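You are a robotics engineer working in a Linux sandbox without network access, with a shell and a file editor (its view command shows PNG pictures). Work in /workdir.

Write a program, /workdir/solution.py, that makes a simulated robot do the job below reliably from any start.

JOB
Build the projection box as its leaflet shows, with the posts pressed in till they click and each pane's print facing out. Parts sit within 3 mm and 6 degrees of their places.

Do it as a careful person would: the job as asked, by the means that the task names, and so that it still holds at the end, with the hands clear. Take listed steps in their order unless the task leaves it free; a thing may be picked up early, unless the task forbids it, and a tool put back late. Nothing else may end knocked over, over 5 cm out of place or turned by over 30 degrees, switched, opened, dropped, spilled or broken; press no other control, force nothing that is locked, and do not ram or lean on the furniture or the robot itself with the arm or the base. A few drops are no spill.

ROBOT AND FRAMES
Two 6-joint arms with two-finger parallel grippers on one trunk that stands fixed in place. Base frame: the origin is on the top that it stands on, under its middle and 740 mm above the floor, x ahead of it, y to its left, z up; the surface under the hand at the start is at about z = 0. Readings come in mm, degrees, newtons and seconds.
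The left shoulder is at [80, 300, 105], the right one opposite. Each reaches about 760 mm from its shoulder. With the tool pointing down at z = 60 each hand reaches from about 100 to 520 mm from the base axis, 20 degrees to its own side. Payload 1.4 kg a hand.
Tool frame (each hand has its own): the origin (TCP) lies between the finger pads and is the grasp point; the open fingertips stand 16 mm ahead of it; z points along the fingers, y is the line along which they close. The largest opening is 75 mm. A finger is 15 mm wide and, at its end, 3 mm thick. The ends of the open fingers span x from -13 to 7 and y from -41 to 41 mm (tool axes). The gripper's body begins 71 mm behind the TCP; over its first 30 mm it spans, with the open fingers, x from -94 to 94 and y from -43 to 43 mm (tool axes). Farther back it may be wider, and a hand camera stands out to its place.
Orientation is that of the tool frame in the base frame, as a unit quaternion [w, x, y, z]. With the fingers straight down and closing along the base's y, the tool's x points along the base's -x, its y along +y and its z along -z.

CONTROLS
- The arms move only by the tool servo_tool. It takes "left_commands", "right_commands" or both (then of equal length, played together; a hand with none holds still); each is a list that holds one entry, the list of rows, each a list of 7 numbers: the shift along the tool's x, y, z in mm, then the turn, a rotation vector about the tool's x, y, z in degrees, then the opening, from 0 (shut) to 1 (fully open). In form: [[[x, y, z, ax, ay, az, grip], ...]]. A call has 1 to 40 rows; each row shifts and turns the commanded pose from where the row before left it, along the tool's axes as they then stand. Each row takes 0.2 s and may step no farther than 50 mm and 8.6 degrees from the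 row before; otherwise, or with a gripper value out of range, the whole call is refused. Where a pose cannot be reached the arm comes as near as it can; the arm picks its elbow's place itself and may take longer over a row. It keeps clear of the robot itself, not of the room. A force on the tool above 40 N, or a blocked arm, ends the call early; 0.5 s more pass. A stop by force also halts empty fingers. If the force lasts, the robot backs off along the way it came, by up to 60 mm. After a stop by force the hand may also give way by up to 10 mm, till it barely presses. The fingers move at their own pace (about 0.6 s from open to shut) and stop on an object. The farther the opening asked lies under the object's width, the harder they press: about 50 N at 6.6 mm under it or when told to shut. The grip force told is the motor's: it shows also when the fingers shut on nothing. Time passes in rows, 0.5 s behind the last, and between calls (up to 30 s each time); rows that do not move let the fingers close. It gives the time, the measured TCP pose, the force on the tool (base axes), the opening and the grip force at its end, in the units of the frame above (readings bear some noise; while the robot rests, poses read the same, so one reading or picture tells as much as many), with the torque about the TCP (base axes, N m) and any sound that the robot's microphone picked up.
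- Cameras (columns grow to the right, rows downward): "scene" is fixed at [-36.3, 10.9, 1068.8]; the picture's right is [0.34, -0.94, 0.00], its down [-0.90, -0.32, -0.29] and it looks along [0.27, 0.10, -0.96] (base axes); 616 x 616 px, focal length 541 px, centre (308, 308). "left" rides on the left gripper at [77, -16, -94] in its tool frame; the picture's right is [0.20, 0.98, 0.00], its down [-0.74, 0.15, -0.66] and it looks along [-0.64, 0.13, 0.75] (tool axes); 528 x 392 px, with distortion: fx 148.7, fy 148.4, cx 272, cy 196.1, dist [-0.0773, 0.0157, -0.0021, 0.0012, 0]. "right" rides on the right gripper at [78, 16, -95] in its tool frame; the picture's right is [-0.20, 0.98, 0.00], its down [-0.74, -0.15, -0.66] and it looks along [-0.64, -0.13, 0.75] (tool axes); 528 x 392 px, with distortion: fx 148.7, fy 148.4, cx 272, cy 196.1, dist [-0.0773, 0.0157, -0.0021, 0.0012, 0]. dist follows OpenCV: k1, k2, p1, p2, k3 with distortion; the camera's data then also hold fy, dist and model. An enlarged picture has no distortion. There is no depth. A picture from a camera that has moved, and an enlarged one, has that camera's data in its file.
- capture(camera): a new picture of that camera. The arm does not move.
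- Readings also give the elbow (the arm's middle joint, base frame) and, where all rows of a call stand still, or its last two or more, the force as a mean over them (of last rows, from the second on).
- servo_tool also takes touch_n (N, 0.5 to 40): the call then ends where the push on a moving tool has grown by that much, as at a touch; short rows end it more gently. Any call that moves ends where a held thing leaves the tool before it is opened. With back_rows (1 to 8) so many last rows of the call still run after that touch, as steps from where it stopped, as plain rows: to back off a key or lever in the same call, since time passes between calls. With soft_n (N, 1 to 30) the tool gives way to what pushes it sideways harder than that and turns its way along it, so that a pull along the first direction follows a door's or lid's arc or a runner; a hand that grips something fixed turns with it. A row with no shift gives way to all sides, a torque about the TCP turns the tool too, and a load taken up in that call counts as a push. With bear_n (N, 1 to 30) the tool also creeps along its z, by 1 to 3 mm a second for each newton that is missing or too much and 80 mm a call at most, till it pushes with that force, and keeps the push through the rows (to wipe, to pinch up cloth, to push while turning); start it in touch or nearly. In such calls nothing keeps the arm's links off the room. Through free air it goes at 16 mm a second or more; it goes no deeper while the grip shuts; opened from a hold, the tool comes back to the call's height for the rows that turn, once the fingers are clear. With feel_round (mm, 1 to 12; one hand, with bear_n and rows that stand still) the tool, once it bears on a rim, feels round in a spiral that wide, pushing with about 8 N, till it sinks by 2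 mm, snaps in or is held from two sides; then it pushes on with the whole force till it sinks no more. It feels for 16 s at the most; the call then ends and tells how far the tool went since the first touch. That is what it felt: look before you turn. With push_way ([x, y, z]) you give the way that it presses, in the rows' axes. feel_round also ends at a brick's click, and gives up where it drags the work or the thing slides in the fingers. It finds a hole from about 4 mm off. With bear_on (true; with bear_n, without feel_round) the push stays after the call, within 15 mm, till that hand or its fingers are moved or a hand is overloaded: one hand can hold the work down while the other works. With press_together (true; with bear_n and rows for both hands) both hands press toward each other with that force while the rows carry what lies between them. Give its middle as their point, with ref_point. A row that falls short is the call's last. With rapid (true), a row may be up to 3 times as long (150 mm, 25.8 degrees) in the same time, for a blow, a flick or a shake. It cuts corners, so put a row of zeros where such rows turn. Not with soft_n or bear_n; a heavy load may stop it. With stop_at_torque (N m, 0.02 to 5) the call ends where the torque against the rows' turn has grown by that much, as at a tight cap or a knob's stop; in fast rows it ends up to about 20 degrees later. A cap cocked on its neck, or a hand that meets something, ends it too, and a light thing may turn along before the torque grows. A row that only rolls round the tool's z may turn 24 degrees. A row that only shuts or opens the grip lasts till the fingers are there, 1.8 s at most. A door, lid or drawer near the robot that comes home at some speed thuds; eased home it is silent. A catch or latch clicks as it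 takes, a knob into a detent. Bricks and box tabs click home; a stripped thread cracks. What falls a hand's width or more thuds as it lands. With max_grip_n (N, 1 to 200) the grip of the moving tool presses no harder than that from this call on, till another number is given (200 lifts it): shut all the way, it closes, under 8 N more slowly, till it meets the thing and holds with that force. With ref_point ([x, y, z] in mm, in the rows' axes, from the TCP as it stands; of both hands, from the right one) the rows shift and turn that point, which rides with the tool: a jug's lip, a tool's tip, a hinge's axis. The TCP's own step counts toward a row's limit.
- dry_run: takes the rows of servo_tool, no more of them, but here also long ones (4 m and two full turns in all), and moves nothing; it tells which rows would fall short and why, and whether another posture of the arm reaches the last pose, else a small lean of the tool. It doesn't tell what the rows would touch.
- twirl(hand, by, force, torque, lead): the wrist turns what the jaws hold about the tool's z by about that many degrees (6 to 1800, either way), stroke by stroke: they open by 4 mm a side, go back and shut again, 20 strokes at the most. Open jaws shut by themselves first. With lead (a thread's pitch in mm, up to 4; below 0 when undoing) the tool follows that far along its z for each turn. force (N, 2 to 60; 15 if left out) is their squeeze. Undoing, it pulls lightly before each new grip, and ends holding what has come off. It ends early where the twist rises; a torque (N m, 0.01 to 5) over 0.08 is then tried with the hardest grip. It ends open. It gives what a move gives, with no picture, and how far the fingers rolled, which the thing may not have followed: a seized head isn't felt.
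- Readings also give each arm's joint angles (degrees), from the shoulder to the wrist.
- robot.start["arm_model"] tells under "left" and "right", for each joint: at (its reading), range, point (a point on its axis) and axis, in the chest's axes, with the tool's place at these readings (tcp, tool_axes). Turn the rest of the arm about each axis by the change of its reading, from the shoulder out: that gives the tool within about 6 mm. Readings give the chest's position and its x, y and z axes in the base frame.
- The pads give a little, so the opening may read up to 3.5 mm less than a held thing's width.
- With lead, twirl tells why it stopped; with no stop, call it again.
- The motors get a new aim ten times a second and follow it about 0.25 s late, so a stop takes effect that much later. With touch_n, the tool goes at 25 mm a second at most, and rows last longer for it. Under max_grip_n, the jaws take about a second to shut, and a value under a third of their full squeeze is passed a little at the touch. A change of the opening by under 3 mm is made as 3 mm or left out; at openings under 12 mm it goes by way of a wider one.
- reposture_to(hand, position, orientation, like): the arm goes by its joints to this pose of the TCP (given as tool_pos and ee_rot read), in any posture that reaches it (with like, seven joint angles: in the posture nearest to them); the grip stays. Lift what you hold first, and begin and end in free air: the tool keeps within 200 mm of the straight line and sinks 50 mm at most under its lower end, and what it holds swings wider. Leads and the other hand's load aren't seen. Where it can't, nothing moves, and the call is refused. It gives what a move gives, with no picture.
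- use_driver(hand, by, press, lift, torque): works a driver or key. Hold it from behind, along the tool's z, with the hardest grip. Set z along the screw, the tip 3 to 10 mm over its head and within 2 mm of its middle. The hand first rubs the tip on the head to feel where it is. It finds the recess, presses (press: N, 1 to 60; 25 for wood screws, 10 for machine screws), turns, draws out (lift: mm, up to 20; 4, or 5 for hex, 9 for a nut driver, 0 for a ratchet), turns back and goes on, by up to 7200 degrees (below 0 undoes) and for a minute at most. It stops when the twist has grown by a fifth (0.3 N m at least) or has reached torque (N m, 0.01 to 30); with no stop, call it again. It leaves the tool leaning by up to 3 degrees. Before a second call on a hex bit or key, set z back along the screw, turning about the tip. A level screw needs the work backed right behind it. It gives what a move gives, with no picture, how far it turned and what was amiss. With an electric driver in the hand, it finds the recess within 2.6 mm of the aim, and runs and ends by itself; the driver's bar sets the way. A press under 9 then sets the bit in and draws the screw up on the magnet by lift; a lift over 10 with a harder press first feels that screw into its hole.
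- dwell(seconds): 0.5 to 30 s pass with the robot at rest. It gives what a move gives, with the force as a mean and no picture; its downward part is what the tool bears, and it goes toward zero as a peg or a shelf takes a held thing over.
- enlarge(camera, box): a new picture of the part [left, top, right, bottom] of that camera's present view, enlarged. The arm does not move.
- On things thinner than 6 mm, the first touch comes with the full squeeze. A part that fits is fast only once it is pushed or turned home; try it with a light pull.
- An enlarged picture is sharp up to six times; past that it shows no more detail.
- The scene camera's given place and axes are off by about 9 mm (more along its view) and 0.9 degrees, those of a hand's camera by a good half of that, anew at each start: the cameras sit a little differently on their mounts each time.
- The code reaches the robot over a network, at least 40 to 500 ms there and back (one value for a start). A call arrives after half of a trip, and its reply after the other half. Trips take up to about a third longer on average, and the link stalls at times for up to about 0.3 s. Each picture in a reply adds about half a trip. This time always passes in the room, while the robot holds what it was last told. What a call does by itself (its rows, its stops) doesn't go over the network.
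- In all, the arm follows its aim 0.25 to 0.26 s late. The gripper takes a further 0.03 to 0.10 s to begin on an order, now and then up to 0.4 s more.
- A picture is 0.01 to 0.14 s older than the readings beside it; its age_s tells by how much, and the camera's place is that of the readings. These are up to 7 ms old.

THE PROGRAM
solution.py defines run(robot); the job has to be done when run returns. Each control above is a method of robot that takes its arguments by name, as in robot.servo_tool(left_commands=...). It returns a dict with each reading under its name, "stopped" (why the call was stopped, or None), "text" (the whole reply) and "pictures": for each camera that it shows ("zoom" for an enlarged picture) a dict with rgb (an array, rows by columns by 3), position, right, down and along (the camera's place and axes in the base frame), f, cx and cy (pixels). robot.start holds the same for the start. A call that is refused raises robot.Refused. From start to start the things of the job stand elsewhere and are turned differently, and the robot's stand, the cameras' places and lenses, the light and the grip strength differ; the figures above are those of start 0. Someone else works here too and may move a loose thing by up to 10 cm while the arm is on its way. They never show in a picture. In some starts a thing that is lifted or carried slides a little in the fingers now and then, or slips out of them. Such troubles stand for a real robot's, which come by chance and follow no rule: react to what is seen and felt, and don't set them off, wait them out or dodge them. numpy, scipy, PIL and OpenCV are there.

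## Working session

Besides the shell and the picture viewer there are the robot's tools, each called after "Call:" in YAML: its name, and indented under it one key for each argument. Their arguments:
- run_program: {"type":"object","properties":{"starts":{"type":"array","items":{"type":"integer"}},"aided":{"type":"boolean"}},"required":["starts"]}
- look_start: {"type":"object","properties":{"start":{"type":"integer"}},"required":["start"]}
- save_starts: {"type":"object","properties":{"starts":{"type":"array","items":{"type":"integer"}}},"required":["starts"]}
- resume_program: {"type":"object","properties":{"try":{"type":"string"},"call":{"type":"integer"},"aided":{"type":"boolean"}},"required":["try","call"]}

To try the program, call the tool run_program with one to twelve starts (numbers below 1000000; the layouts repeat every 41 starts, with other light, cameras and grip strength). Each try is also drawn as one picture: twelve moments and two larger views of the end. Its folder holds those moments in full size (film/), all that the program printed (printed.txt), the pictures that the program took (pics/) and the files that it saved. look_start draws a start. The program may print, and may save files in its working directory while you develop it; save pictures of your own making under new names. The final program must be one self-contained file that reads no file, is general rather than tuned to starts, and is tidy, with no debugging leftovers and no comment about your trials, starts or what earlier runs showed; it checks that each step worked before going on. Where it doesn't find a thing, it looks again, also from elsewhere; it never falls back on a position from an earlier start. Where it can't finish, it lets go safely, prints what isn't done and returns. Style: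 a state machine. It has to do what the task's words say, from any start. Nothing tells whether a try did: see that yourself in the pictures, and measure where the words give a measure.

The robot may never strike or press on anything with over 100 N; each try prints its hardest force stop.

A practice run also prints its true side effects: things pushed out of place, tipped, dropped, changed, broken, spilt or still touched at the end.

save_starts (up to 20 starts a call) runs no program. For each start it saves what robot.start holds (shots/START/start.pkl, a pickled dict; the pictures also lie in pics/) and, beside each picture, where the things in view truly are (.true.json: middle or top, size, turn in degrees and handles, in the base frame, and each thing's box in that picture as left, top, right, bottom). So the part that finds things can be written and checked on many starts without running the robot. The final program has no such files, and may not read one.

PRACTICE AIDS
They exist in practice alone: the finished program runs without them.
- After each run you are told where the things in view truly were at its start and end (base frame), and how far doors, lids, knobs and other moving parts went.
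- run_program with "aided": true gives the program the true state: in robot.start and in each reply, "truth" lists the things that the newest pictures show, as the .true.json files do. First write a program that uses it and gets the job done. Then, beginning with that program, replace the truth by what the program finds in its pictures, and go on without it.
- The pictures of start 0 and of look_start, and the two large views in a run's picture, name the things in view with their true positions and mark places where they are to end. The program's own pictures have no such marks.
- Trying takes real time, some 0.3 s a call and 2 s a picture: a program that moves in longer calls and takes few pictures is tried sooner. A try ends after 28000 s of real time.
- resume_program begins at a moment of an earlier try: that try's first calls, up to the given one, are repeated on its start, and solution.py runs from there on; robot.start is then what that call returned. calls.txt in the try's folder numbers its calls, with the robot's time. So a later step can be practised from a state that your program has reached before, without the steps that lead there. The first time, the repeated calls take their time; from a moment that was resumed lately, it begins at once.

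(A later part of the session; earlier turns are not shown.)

View /workdir/tmp/a.png

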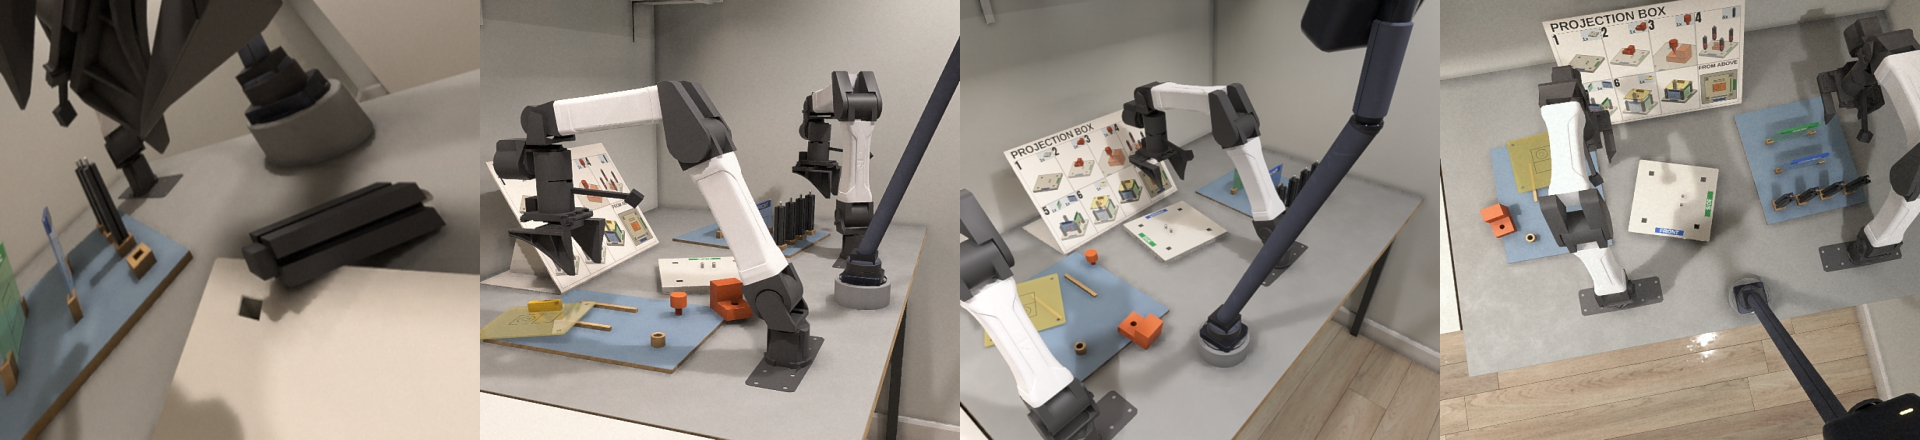

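```bash
cd /workdir; ls; ls src runs tmp; cat src/a_geometry.py
```

```text
__pycache__
dev.py
dims.py
exp.py
g1.py
g10.py
g11.py
g2.py
g3.py
g4.py
g5.py
g6.py
g7.py
g8.py
g9.py
geo0.py
kin0.py
lib.py
pics
pm.py
runs
shots
solution.py
src
start0
tmp
tools.py
runs:
002_start1
005_start2
006_start2
007_start2
008_start2
009_start2
010_start2
010_start5
010_start9
011_start2
012_start2
013_start2
014_start2
015_start2
016_start2
017_start2
018_start2
019_start2
020_start2
021_start2
022_start2

src:
a_geometry.py
b_vision.py
c_kinematics.py
d_arm.py

tmp:
G.pkl
G2.pkl
Tb.npy
a.png
a2.png
a9.png
b.png
c.png
cal.pkl
grip.pkl
ins.pkl
log1.pkl
log2.pkl
parts.pkl
post.pkl
s0.png
s2.pkl
s2in.pkl
s2post.pkl
import itertools

import cv2
import numpy as np
from scipy.optimize import least_squares
from scipy.spatial.transform import Rotation

# ----------------------------------------------------------------------------- rigid motions
# Poses are 4 x 4 matrices in mm; a twist is a shift (mm) and a rotation vector (degrees).

EX, EY, EZ = np.eye(3)
DEG = np.pi / 180
DOWN = np.diag([-1.0, 1.0, -1.0])


def rot(v):
    return Rotation.from_rotvec(np.asarray(v, float) * DEG).as_matrix()


def rotvec(R):
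    return Rotation.from_matrix(R).as_rotvec() / DEG


def about(axis, angle):
    """Rotation (or stack of rotations) about the coordinate axis 0, 1 or 2."""
    angle = np.asarray(angle, float) * DEG
    i, j = (axis + 1) % 3, (axis + 2) % 3
    R = np.zeros(angle.shape + (3, 3))
    R[..., axis, axis] = 1
    R[..., i, i] = R[..., j, j] = np.cos(angle)
    R[..., j, i] = np.sin(angle)
    R[..., i, j] = -np.sin(angle)
    return R


def pose(p=(0, 0, 0), R=np.eye(3)):
    p, R = np.asarray(p, float), np.asarray(R, float)
    T = np.zeros(np.broadcast_shapes(p.shape[:-1], R.shape[:-2]) + (4, 4))
    T[..., :3, :3], T[..., :3, 3], T[..., 3, 3] = R, p, 1
    return T


def flat(x, y, z, yaw):
    return pose((x, y, z), about(2, yaw))


def inv(T):
    R = np.swapaxes(T[..., :3, :3], -1, -2)
    return pose(-(R @ T[..., :3, 3:])[..., 0], R)


def apply(T, X):
    return np.asarray(X, float) @ np.swapaxes(T[..., :3, :3], -1, -2) + (T[..., None, :3, 3] if T.ndim > 2 else T[:3, 3])


def step(twist):
    twist = np.asarray(twist, float)
    return pose(twist[..., :3], rot(twist[..., 3:]))


def twist(T):
    return np.concatenate([T[..., :3, 3], rotvec(T[..., :3, :3])], -1)


def offset(A, B):
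    """Shift and turn from A to B, in the axes that both are given in."""
    return np.r_[B[:3, 3] - A[:3, 3], rotvec(B[:3, :3] @ A[:3, :3].T)]


def moved(T, shift=(0, 0, 0), turn=(0, 0, 0)):
    return pose(T[..., :3, 3] + shift, rot(turn) @ T[..., :3, :3])


def raised(T, height):
    return moved(T, (0, 0, height))


def between(A, B, n):
    """n poses on the straight way from A to B, B included."""
    d = offset(A, B) * (np.arange(1, n + 1) / n)[:, None]
    return pose(A[:3, 3] + d[:, :3], rot(d[:, 3:]) @ A[:3, :3])


def adjoint(T):
    """Carries a small twist in T's own frame over to the frame that T is given in."""
    R, A = T[:3, :3], np.zeros((6, 6))
    A[:3, :3] = A[3:, 3:] = R
    A[:3, 3:] = np.cross(T[:3, 3], R.T).T * DEG
    return A


def spread(*sigmas):
    """Covariance of a twist from six standard deviations, or from one for shifts and one for turns."""
    return np.diag(np.square(np.repeat(sigmas, 6 // len(sigmas)).astype(float)))


def carry(cov, T):
    A = adjoint(T)
    return A @ cov @ A.T


def wrap(angle, period=360):
    return (angle + period / 2) % period - period / 2


def yaw_of(T):
    return np.arctan2(T[1, 0] - T[0, 1], T[0, 0] + T[1, 1]) / DEG


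def tilt_of(T):
    return np.arccos(np.clip(T[2, 2], -1, 1)) / DEG


def norm(v):
    return np.linalg.norm(v, axis=-1)


def unit(v):
    return v / np.maximum(norm(v), 1e-9)[..., None]


class Boxes:
    """A set of oriented boxes."""

    def __init__(self, frames=(), halves=()):
        self.frames = np.array(frames, float).reshape(-1, 4, 4)
        self.halves = np.array(halves, float).reshape(-1, 3)

    @staticmethod
    def spanning(*corners):
        lo, hi = np.array(corners, float).reshape(-1, 2, 3).transpose(1, 0, 2)
        return Boxes(pose((lo + hi) / 2), abs(hi - lo) / 2)

    def __add__(self, other):
        return Boxes(np.r_[self.frames, other.frames], np.r_[self.halves, other.halves])

    def at(self, T):
        return Boxes(T @ self.frames, self.halves)

    def grown(self, margin):
        return Boxes(self.frames, np.maximum(self.halves + margin, 0.01))

    def corners(self):
        signs = np.array(list(itertools.product((-1, 1), repeat=3)))
        return apply(self.frames, signs * self.halves[:, None]).reshape(-1, 3)

    def skin(self, pitch):
        """Points on the boxes' faces, at most pitch apart."""
        points = []
        for frame, half in zip(self.frames, self.halves):
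            axes = [np.linspace(-h, h, int(np.ceil(2 * h / pitch)) + 1) for h in half]
            grid = np.stack(np.meshgrid(*axes), -1).reshape(-1, 3)
            points.append(apply(frame, grid[(abs(grid) > half - 1e-6).any(1)]))
        return np.concatenate(points)

    def distance(self, X):
        """Signed distance of each point to the nearest box."""
        X = np.asarray(X, np.float32)
        best = np.full(X.shape[:-1], 999, np.float32)
        for frame, half in zip(self.frames.astype(np.float32), self.halves.astype(np.float32)):
            d = abs((X - frame[:3, 3]) @ frame[:3, :3]) - half
            out = np.maximum(d, 0)
            outside = np.sqrt(out[..., 0] ** 2 + out[..., 1] ** 2 + out[..., 2] ** 2)
            inside = np.minimum(np.maximum(np.maximum(d[..., 0], d[..., 1]), d[..., 2]), 0)
            best = np.minimum(best, outside + inside)
        return best

    def hit(self, eye, X, near, far):
        """Which of the rays from the eye through X meet a box between these fractions of the way."""
        if not len(self.frames):
            return np.zeros(len(X), bool)
        back = inv(self.frames)
        origin = apply(back, eye[None])
        ray = apply(back, X) - origin
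        ray[abs(ray) < 1e-9] = 1e-9
        a, b = (-self.halves[:, None] - origin) / ray, (self.halves[:, None] - origin) / ray
        enter, leave = np.minimum(a, b).max(-1), np.maximum(a, b).min(-1)
        return (np.maximum(enter, near) < np.minimum(leave, far)).any(0)
```

```bash
cd /workdir; cat src/b_vision.py src/c_kinematics.py
```

```text
# ----------------------------------------------------------------------------- pictures and edge models

# An edge's kind: weights on log red, green and blue that come out near 1 for "inside less outside".
DARK, BRIGHT, ORANGE, GREEN, BLUE, YELLOW, PALE_GREEN, PALE_BLUE, PALE_YELLOW, CREASE, STROKE = range(11)
GREY = np.ones(3) / 3
EDGE_WEIGHTS = np.array([-GREY / 0.25, GREY / 0.15, [3.3, -2.0, -1.3], [-3.3, 4.0, -0.7], [-3.3, 0, 3.3], [1.7, 1.7, -3.4],
                         [-6, 9, -3], [-8, 0, 8], [3.5, 3.5, -7], GREY / 0.10, GREY / 0.15], np.float32)
GAMMA = 1.5
RANDOM = np.random.default_rng(0)


class Picture:
    """A picture without lens distortion."""

    def __init__(self, data):
        self.f = np.array([data["f"], data.get("fy", data["f"])], float)
        self.centre = np.array([data["cx"], data["cy"]]) - 0.5
        self.rgb = np.ascontiguousarray(data["rgb"])
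        if data.get("dist") is not None:
            K = np.array([[self.f[0], 0, self.centre[0]], [0, self.f[1], self.centre[1]], [0, 0, 1]])
            self.rgb = cv2.undistort(self.rgb, K, np.array(data["dist"], float))
        self.size = np.array(self.rgb.shape[1::-1])
        self.blurred = {}

    def log(self, sigma):
        if sigma not in self.blurred:
            self.blurred[sigma] = np.log(cv2.GaussianBlur(self.rgb.astype(np.float32), (0, 0), sigma) + 18)
        return self.blurred[sigma]

    def project(self, X):
        return self.centre + self.f * X[..., :2] / np.maximum(X[..., 2:], 1)

    def rays(self, uv):
        uv = np.asarray(uv, float)
        return unit(np.concatenate([(uv - self.centre) / self.f, np.ones(uv.shape[:-1] + (1,))], -1))

    def holds(self, uv, margin):
        return ((uv > margin) & (uv < self.size - 1 - margin)).all(-1)

    def read(self, uv, sigma):
        grid = uv.astype(np.float32).reshape(-1, uv.shape[-2], 2)
        return cv2.remap(self.log(sigma), grid, None, cv2.INTER_LINEAR, borderMode=cv2.BORDER_REPLICATE).reshape(uv.shape[:-1] + (3,))


class Model:
    """The edges by which a thing is recognised, as points a millimetre apart, and the solids that hide them."""

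    def __init__(self):
        self.rows = np.zeros((0, 17))
        self.opaque = Boxes()
        self.rounds = []

    @staticmethod
    def _rows(P, tangent, inward, faces, kind, crease):
        return np.column_stack([P] + [np.broadcast_to(v, P.shape) for v in (tangent, inward, *faces)]
                               + [np.full(len(P), kind), np.full(len(P), crease)])

    @staticmethod
    def _line(a, b, inward, faces, kind, crease):
        a, b = np.array(a, float), np.array(b, float)
        n = max(int(norm(b - a)), 2)
        return Model._rows(a + (np.arange(1, n) / n)[:, None] * (b - a), unit(b - a), inward, faces, kind, crease)

    def line(self, a, b, inward, kind, face=(0, 0, 0)):
        """A mark on a face; one without a face shows from both sides."""
        self.rows = np.r_[self.rows, self._line(a, b, inward, (face, face), kind, kind)]

    def outline(self, corners, kind, face=(0, 0, 0), trim=0.0):
        corners = np.array(corners, float)
        for a, b in zip(corners, np.roll(corners, -1, 0)):
            along = unit(b - a)
            inward = corners.mean(0) - a
            self.line(a + trim * along, b - trim * along, unit(inward - inward @ along * along), kind, face)

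    def rectangle(self, x, y, z, kind, face=(0, 0, 0), trim=0.0):
        self.outline([(x[0], y[0], z), (x[1], y[0], z), (x[1], y[1], z), (x[0], y[1], z)], kind, face, trim)

    def circle(self, centre, radius, kind, face=(0, 0, 0), wall=0, crease=None):
        """A circle round z; with a wall, the rim of a cylinder; a negative wall puts the inside outside."""
        angle = np.linspace(0, 2 * np.pi, int(2 * np.pi * radius), endpoint=False)
        out = np.column_stack([np.cos(angle), np.sin(angle), 0 * angle])
        inward = -out - face if wall > 0 else out if wall < 0 else -out
        rows = self._rows(centre + radius * out, np.cross(EZ, out), inward, (face, out if wall > 0 else face),
                          kind, kind if crease is None else crease)
        self.rows = np.r_[self.rows, rows]

    def edge(self, a, b, faces, kind, crease=CREASE):
        """A solid's edge between two faces: of that kind against the background, a crease where both faces show."""
        self.rows = np.r_[self.rows, self._line(a, b, -np.add(*faces), faces, kind, crease)]

    def box(self, lo, hi, kind, crease=CREASE, skip=lambda a, b: False, opaque=True):
        ends = np.array([lo, hi], float)
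        for axis, i, j in itertools.product(range(3), (0, 1), (0, 1)):
            u, v = (axis + 1) % 3, (axis + 2) % 3
            a, b = ends.copy()
            a[u] = b[u] = ends[i, u]
            a[v] = b[v] = ends[j, v]
            if not skip(a, b):
                self.edge(a, b, ((2 * i - 1) * np.eye(3)[u], (2 * j - 1) * np.eye(3)[v]), kind, crease)
        if opaque:
            self.opaque += Boxes.spanning(lo, hi)

    def cylinder(self, x, y, z, radius, kind):
        """The wall of a cylinder along z."""
        self.rounds.append((np.array([x, y, 0.0]), z, radius, kind))
        half = (radius * np.cos(np.pi / 8), radius * np.sin(np.pi / 8), (z[1] - z[0]) / 2)
        self.opaque += Boxes([flat(x, y, np.mean(z), a) for a in (0, 45, 90, 135)], [half] * 4)

    def visible(self, eye, blockers=None):
        """Points, tangents, inward directions and kinds of the edges that show from the eye."""
        rows = [self.rows]
        for centre, z, radius, kind in self.rounds:
            away = (eye - centre) * (1, 1, 0)
            if norm(away) > 1.05 * radius:
                for side in (-1, 1):
                    out = about(2, side * np.arccos(radius / norm(away)) / DEG) @ unit(away)
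                    foot = centre + radius * out
                    rows.append(self._line(foot + z[0] * EZ, foot + z[1] * EZ, -out, (unit(away), -unit(away)), kind, CREASE))
        rows = np.concatenate(rows)
        sight = unit(eye - rows[:, :3])
        facing = np.column_stack([(rows[:, k:k + 3] * sight).sum(1) for k in (9, 12)])
        marks = (rows[:, 9:12] == rows[:, 12:15]).all(1)
        kinds = np.where(facing.min(1) > 0, rows[:, 16], rows[:, 15]).astype(int)
        keep = ((facing.max(1) > 0.03) | ~rows[:, 9:15].any(1)) & (kinds >= 0)
        rows, kinds, marks = rows[keep], kinds[keep], marks[keep]
        P, solid = rows[:, :3], self.opaque.grown(-0.15)
        beyond = P - 0.6 * unit(rows[:, 6:9])
        kinds[~marks & solid.hit(eye, beyond, 1.0, 9.0) & (kinds != DARK)] = CREASE
        keep = ~solid.hit(eye, P, 0.0, 0.995)
        if blockers is not None:
            keep &= ~blockers.hit(eye, P, 0.0, 0.99)
        return P[keep], rows[keep, 3:6], rows[keep, 6:9], kinds[keep]


class Edges:
    """A model's visible edges in one picture, thinned to a given spacing in pixels."""

    def __init__(self, visible, picture, X, spacing, margin=3):
        P, tangent, inward, kinds = visible
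        centre = apply(X, P)
        uv = picture.project(centre)
        along = picture.project(apply(X, P + tangent)) - uv
        inside = picture.holds(uv, margin) & (centre[:, 2] > 15)
        count = np.floor(np.cumsum(np.minimum(norm(along), spacing) * inside) / spacing)
        keep = np.diff(count, prepend=0) > 0
        normal = unit(along[keep] @ np.array([[0, 1], [-1, 0]]))
        toward = picture.project(apply(X, P[keep] + inward[keep])) - uv[keep]
        self.normal = normal * np.where((normal * toward).sum(1) < 0, -1, 1)[:, None]
        self.P, self.uv, self.kinds, self.picture = P[keep], uv[keep], kinds[keep], picture

    def strengths(self, X, sigma):
        """How strongly the blurred picture shows each edge, for a stack of poses."""
        uv = self.picture.project(apply(X, self.P))
        gap = self.normal * (1.0 + sigma)
        jump = ((self.picture.read(uv + gap, sigma) - self.picture.read(uv - gap, sigma)) * EDGE_WEIGHTS[self.kinds]).sum(-1)
        jump = np.where(self.kinds == CREASE, 0.5 * abs(jump), jump) * (self.kinds != STROKE)
        return np.tanh(jump) * self.picture.holds(uv, 0)

    def peaks(self, reach):
        """Offsets along the normal and strengths of the three best edges in the picture near each point."""
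        s = np.arange(-reach - 3, reach + 3.1, 0.5)
        side = self.normal @ np.array([[0, 1], [-1, 0]])
        line = self.uv[:, None] + s[:, None] * self.normal[:, None]
        colour = sum(self.picture.read(line + k * side[:, None], 0.7) for k in (-1.5, 0, 1.5)) / 3
        level = (colour * EDGE_WEIGHTS[self.kinds][:, None]).sum(-1)
        jump = level[:, 7:-3] - level[:, 3:-7]
        jump = np.where((self.kinds == CREASE)[:, None], abs(jump), jump)
        dip = np.minimum(level[:, 10:], level[:, :-10]) * 0.5 + (level[:, 10:] + level[:, :-10]) * 0.25 - level[:, 5:-5]
        response = np.where((self.kinds == STROKE)[:, None], dip, jump)
        a, b, c = response[:, :-2], response[:, 1:-1], response[:, 2:]
        height = np.where((b > a) & (b >= c) & (b > 0.25), b, 0)
        best = np.argsort(-np.tanh(height) * (1 - 0.5 * abs(s[6:-6]) / reach), 1)[:, :3]
        strengths = np.tanh(np.take_along_axis(height, best, 1))
        # The exact place comes from plain brightness, since the logarithm shifts an edge toward its darker side.
        rows, near = np.arange(len(best))[:, None, None], best[..., None] + np.arange(2, 11)
        light = np.exp(GAMMA * colour)
        rise = light[rows, near + 2] - light[rows, near - 2]
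        slope = (rise * rise[:, :, 4:5]).sum(-1)
        slope = np.where((self.kinds == STROKE)[:, None, None], np.pad(response, ((0, 0), (5, 5)))[rows, near], slope)
        k = 2 + slope[..., 2:7].argmax(-1)[..., None]
        a, b, c = (np.take_along_axis(slope, k + d, -1)[..., 0] for d in (-1, 0, 1))
        return s[best + 2 + k[..., 0]] + 0.25 * np.clip((c - a) / np.maximum(2 * b - a - c, 1e-6), -1, 1), strengths

    def errors(self, X):
        """How far each point has moved along its normal at pose X, and how that changes with a twist."""
        C = apply(X, self.P)
        n = self.normal * self.picture.f
        slope = np.column_stack([n, -(n * C[:, :2]).sum(1) / C[:, 2]]) / C[:, 2:] @ X[:3, :3]
        moved_by = ((self.picture.project(C) - self.uv) * self.normal).sum(1)
        return moved_by, np.column_stack([slope, np.cross(self.P, slope) * DEG])


class Fit:
    """A pose in the camera's frame, its covariance, the number of edge points in view and the share of them found."""

    def __init__(self, X, cov, count, share, doubt):
        self.X, self.cov, self.count, self.share, self.doubt = X, cov, count, share, doubt
        self.score = share * min(count / 60, 1) ** 0.5 - 0.004 * doubt


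def refine(model, pictures, X, prior, cov, blockers, reaches):
    """Pulls the model's edges onto the pictures' edges."""
    pull = np.linalg.inv(cov)
    information, count, share = pull, 0, 0.0
    for reach in reaches:
        visible = model.visible(inv(X)[:3, 3], blockers and blockers.at(inv(X)))
        sets = [e for e in (Edges(visible, p, X, 4.0 if reach < 5 else 6.0) for p in pictures) if len(e.P)]
        if not sets:
            return Fit(X, cov, 0, 0.0, 0.0)
        places, strengths = (np.concatenate(v) for v in zip(*(e.peaks(reach) for e in sets)))
        for sigma in np.maximum(reach * np.array([0.55, 0.4, 0.3, 0.25]), 0.7):
            moved_by, J = (np.concatenate(v) for v in zip(*(e.errors(X) for e in sets)))
            gaps = places - moved_by[:, None]
            votes = strengths ** 2 * np.exp(-0.5 * (gaps / sigma) ** 2)
            total = votes.sum(1)
            gap = (votes * gaps).sum(1) / np.maximum(total, 1e-9)
            weight = total / (total + 0.15) / max(1.2, 0.6 * sigma) ** 2
            information = pull + J.T @ (J * weight[:, None])
            X = X @ step(np.linalg.solve(information, J.T @ (weight * gap) - pull @ twist(inv(prior) @ X)))
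        count, share = len(gap), float(((abs(gaps) < 1.3) & (strengths > 0.3)).any(1).mean())
    away = twist(inv(prior) @ X)
    return Fit(X, np.linalg.inv(information), count, share, away @ pull @ away)


def search(model, picture, prior, cov, blockers, keep, tries):
    """The few most promising poses round a prior, by sampling ever closer round the best so far."""
    edges = Edges(model.visible(inv(prior)[:3, 3], blockers and blockers.at(inv(prior))), picture, prior, 4.0, -40)
    if len(edges.P) < 8:
        return []
    pick = np.linspace(0, len(edges.P) - 1, min(len(edges.P), 110)).astype(int)
    edges.P, edges.uv, edges.normal, edges.kinds = edges.P[pick], edges.uv[pick], edges.normal[pick], edges.kinds[pick]
    root = np.linalg.cholesky(cov)
    J = edges.errors(prior)[1] @ root
    effects, axes = np.linalg.eigh(J.T @ J / len(J))
    effects = np.sqrt(np.maximum(effects, 1e-9))
    if effects[-1] < 1.5:
        return [(1.0, prior)]
    seeds, scale = np.zeros((1, 6)), np.full(6, 1.2)
    for sigma in [s for s in (9, 5, 3) if s < 0.5 * effects[-1]] + [1.5]:
        z = np.r_[seeds, seeds[RANDOM.integers(len(seeds), size=tries)] + (RANDOM.normal(size=(tries, 6)) * scale) @ axes.T]
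        scores = edges.strengths(prior @ step(z @ root.T), sigma).mean(1) - 0.004 * (z ** 2).sum(1)
        order = np.argsort(-scores)[:tries // 25]
        seeds, scores, scale = z[order], scores[order], np.minimum(0.6 * sigma / effects, 0.6)
    chosen = []
    for k, seed in enumerate(seeds):
        if len(chosen) < keep and all(norm((seed - seeds[c]) @ axes * effects) > 3 for c in chosen):
            chosen.append(k)
    return [(scores[k], prior @ step(root @ seeds[k])) for k in chosen]


def fit(model, pictures, priors, cov, blockers=None, keep=3, tries=1200):
    """The best fit near any of the priors; the first picture is the widest. All poses are in the camera's frame."""
    starts = [(score, X, prior) for prior in priors for score, X in search(model, pictures[0], prior, cov, blockers, keep, tries)]
    starts = sorted(starts, key=lambda s: -s[0])[:keep + len(priors) // 3]
    if len(priors) == 1:
        starts.append((0.0, priors[0], priors[0]))
    rough = [(refine(model, pictures[:1], X, prior, cov, blockers, (7, 4, 2.5)), prior) for _, X, prior in starts]
    if not rough:
        return Fit(priors[0], cov, 0, 0.0, 0.0)
    best, prior = max(rough, key=lambda r: r[0].score)
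    return refine(model, pictures, best.X, prior, cov, blockers, (5, 3, 2.5) if len(pictures) > 1 else (2.5,))


# ----------------------------------------------------------------------------- the arms' kinematics

SIDES = {"left": 1, "right": -1}
LIMITS = np.array([[-148, 173], [-88, 118], [2, 175], [-88, 88], [2, 178], [-118, 118]], float)
UPPER_ARM, FOREARM, WRIST, HAND = np.array([[0, 0, 264], [245, 0, 60], [0, 0, -74], [44, 0, 166.3]])
SHOULDER = 20 * EX


def foot_of(side):
    return np.array([60.0, 300.0 * side, 105.0])


def chain(side, q, stretch=np.zeros(4)):
    """The tool's pose and the places of shoulder, elbow, wrist and the wrist's centre, for (a stack of) joint angles."""
    def link(R, v, more=0.0):
        return (R @ v) * (1 + np.asarray(more)[..., None] / norm(v))

    q = np.moveaxis(np.asarray(q, float), -1, 0)
    stretch = np.moveaxis(stretch, -1, 0)
    R1 = about(2, -side * q[0])
    R4 = R1 @ about(1, q[1] + q[2] + q[3] - 180)
    R = R4 @ about(0, side * (q[4] - 90)) @ about(2, side * q[5]) @ DOWN
    shoulder = foot_of(side) + link(R1, SHOULDER)
    elbow = shoulder + link(R1 @ about(1, q[1]), UPPER_ARM, stretch[0])
    wrist = elbow + link(R1 @ about(1, q[1] + q[2] - 90), FOREARM, stretch[1])
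    centre = wrist + link(R4, WRIST, stretch[2])
    return pose(centre + link(R, HAND, stretch[3]), R), np.stack([shoulder, elbow, wrist, centre], -2)


def forward(side, q):
    return chain(side, q)[0]


def inverse(side, T):
    """Joint angles with the elbow up for (a stack of) tool poses; NaN where out of reach."""
    R = T[..., :3, :3]
    centre = T[..., :3, 3] - R @ HAND - foot_of(side)
    swing = np.arctan2(centre[..., 1], centre[..., 0]) / DEG
    M = about(2, -swing) @ R @ DOWN
    sway = np.arcsin(np.clip(-M[..., 1, 2], -1, 1)) / DEG
    pitch = np.arctan2(M[..., 0, 2], M[..., 2, 2])
    roll = np.arctan2(M[..., 1, 0], M[..., 1, 1]) / DEG
    x = norm(centre[..., :2]) - SHOULDER[0] - WRIST[2] * np.sin(pitch)
    z = centre[..., 2] - WRIST[2] * np.cos(pitch)
    a, b = norm(UPPER_ARM), norm(FOREARM)
    cosine = (x * x + z * z - a * a - b * b) / (2 * a * b)
    bend = np.arccos(np.where(abs(cosine) <= 1, cosine, np.nan))
    lean = (np.arctan2(x, z) - np.arctan2(b * np.sin(bend), a + b * cosine)) / DEG
    elbow = (bend + np.arctan2(FOREARM[2], FOREARM[0])) / DEG
    return np.stack([-side * swing, lean, elbow, wrap(pitch / DEG - lean - elbow + 180), 90 + side * sway, side * roll], -1)


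def room(q):
    """Degrees to the nearest joint limit."""
    return np.nan_to_num(np.minimum(q - LIMITS[:, 0], LIMITS[:, 1] - q).min(-1), nan=-999)


def jacobian(side, q):
    """The tool's twist, in its own frame, per degree of each joint."""
    return twist(inv(forward(side, q)) @ forward(side, q + 0.01 * np.eye(6))).T / 0.01


def gravity(side, q):
    """The torques (N m) that the arm's own weight puts on its joints, roughly."""
    T, points = chain(side, q)
    shoulder, elbow, wrist, centre = np.moveaxis(points, -2, 0)
    masses = [((shoulder + elbow) / 2, 1.3), ((elbow + wrist) / 2, 1.0), ((wrist + centre) / 2, 0.4),
              (centre + T[..., :3, :3] @ (10, 0, 60), 0.9)]
    across = about(2, -side * q[..., 0])[..., 1]
    axes = [(shoulder, across, 0), (elbow, across, 1), (wrist, across, 2),
            (centre, side * np.cross(across, unit(wrist - centre)), 3), (centre, -side * T[..., :3, 2], 3)]
    torques = [sum((np.cross(c - p, -0.00981 * m * EZ) * axis).sum(-1) for c, m in masses[k:]) for p, axis, k in axes]
    return np.stack([0 * torques[0]] + torques, -1)


class Calibration:
    """Learns from sightings of the base where the hands and their cameras truly are for given readings."""

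    # Per arm: joint zeros, sag per N m, backlash, gear error, the foot's pose, the camera's mount, link lengths.
    MEAN = np.r_[np.zeros(6), 0, 0.08, 0.08, 0.35, 0.5, 0.3, -0.17, -0.06, -0.02, -0.03, -0.06, -0.07, np.zeros(22)]
    SIGMA = np.r_[2.5, 1.5, 1.5, 3.5, 2.5, 4.0, 0.01, 0.06, 0.12, 0.15, 0.4, 0.6, np.full(6, 0.05), np.full(6, 0.3),
                  2, 2, 2, 0.4, 0.8, 0.5, 4, 4, 8, 0.4, 0.4, 0.4, 1.5, 1.5, 1.0, 1.0]
    N = len(MEAN)

    def __init__(self, mounts):
        self.mounts = mounts
        self.values = {side: self.MEAN.copy() for side in mounts}
        self.covs = {side: np.diag(self.SIGMA ** 2) for side in mounts}
        self.sightings = []
        self.places = []

    def tool(self, side, q, push=0.0, values=None):
        """The true tool pose for readings q; push is the way in which each motor last drove."""
        v = self.values[side] if values is None else values
        q = np.asarray(q, float)
        true = q + v[..., :6] + v[..., 6:12] * gravity(side, q) + v[..., 12:18] * push \
            + v[..., 18:24] * (q - (0, 0, 90, 45, 90, 0)) / 60
        foot = pose(foot_of(side))
        return foot @ step(v[..., 24:30]) @ inv(foot) @ chain(side, true, v[..., 36:])[0]

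    def mount(self, side, values=None):
        return self.mounts[side] @ step((self.values[side] if values is None else values)[..., 30:36])

    def readings(self, side, T, push=0.0, rounds=3):
        """The readings at which the tool is truly at T."""
        wanted = inverse(side, T)
        q = wanted - self.values[side][:6]
        for _ in range(rounds):
            good = np.isfinite(q).all(-1, keepdims=True)
            q = np.where(good, q + wanted - inverse(side, self.tool(side, np.where(good, q, 90.0), push)), np.nan)
        return q

    def _cameras(self, side, q, push):
        """The camera's poses, and their twists per parameter."""
        values = self.values[side] + np.r_[np.zeros((1, self.N)), np.diag(self.SIGMA) * 1e-3]
        C = self.tool(side, q[:, None], push[:, None], values) @ self.mount(side, values)
        J = twist((inv(C[:, :1]) @ C[:, 1:]).reshape(-1, 4, 4)).reshape(len(q), self.N, 6)
        return C[:, 0], np.swapaxes(J, 1, 2) / (self.SIGMA * 1e-3)

    def doubt(self, side, q):
        """Covariance of the camera's pose, in its own frame."""
        J = self._cameras(side, q[None], np.zeros((1, 6)))[1][0]
        return J @ self.covs[side] @ J.T + carry(spread(0.8, 0.25), inv(self.mounts[side]))

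    def new_place(self, B):
        """The base stands somewhere new from here on."""
        self.places.append(np.array([B[0, 3], B[1, 3], yaw_of(B)]))

    def base(self):
        x, y, yaw = self.places[-1]
        return flat(x, y, 0, yaw)

    def learn(self, side, q, push, found):
        """Adds a fit of the base and solves for both arms and all places of the base together."""
        self.sightings.append((side, q, push, found.X, found.cov, len(self.places) - 1))
        first = {s: k * self.N for k, s in enumerate(self.values)}
        size = 2 * self.N + 3 * len(self.places)
        for _ in range(4):
            H, g = np.eye(size) * 1e-6, np.zeros(size)
            for s, k in first.items():
                own = slice(k, k + self.N)
                H[own, own] += np.diag(self.SIGMA ** -2.0)
                g[own] += (self.MEAN - self.values[s]) / self.SIGMA ** 2
                mine = [m for m in self.sightings if m[0] == s]
                cameras = zip(*self._cameras(s, *(np.array([m[i] for m in mine]) for i in (1, 2)))) if mine else ()
                for (_, _, _, X, cov, place), (C, JC) in zip(mine, cameras):
                    x, y, yaw = self.places[place]
                    B = flat(x, y, 0, yaw)
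                    error = twist(inv(B) @ C @ X)
                    J = np.zeros((6, size))
                    J[:, own] = -adjoint(inv(X)) @ JC
                    column = 2 * self.N + 3 * place
                    J[:3, column:column + 2], J[5, column + 2] = B[:2, :3].T, 1
                    W = np.linalg.inv(cov + carry(spread(0.5, 0.12), inv(self.mounts[s] @ X)))
                    W /= 1 + error @ W @ error / 40 * (len(mine) > 3)
                    H += J.T @ W @ J
                    g += J.T @ W @ error
            cov = np.linalg.inv(H)
            change = cov @ g
            for s, k in first.items():
                self.values[s] = self.values[s] + change[k:k + self.N]
                self.covs[s] = cov[k:k + self.N, k:k + self.N]
            self.places = list(np.array(self.places) + change[2 * self.N:].reshape(-1, 3))
            if abs(change).max() < 0.05:
                break
```

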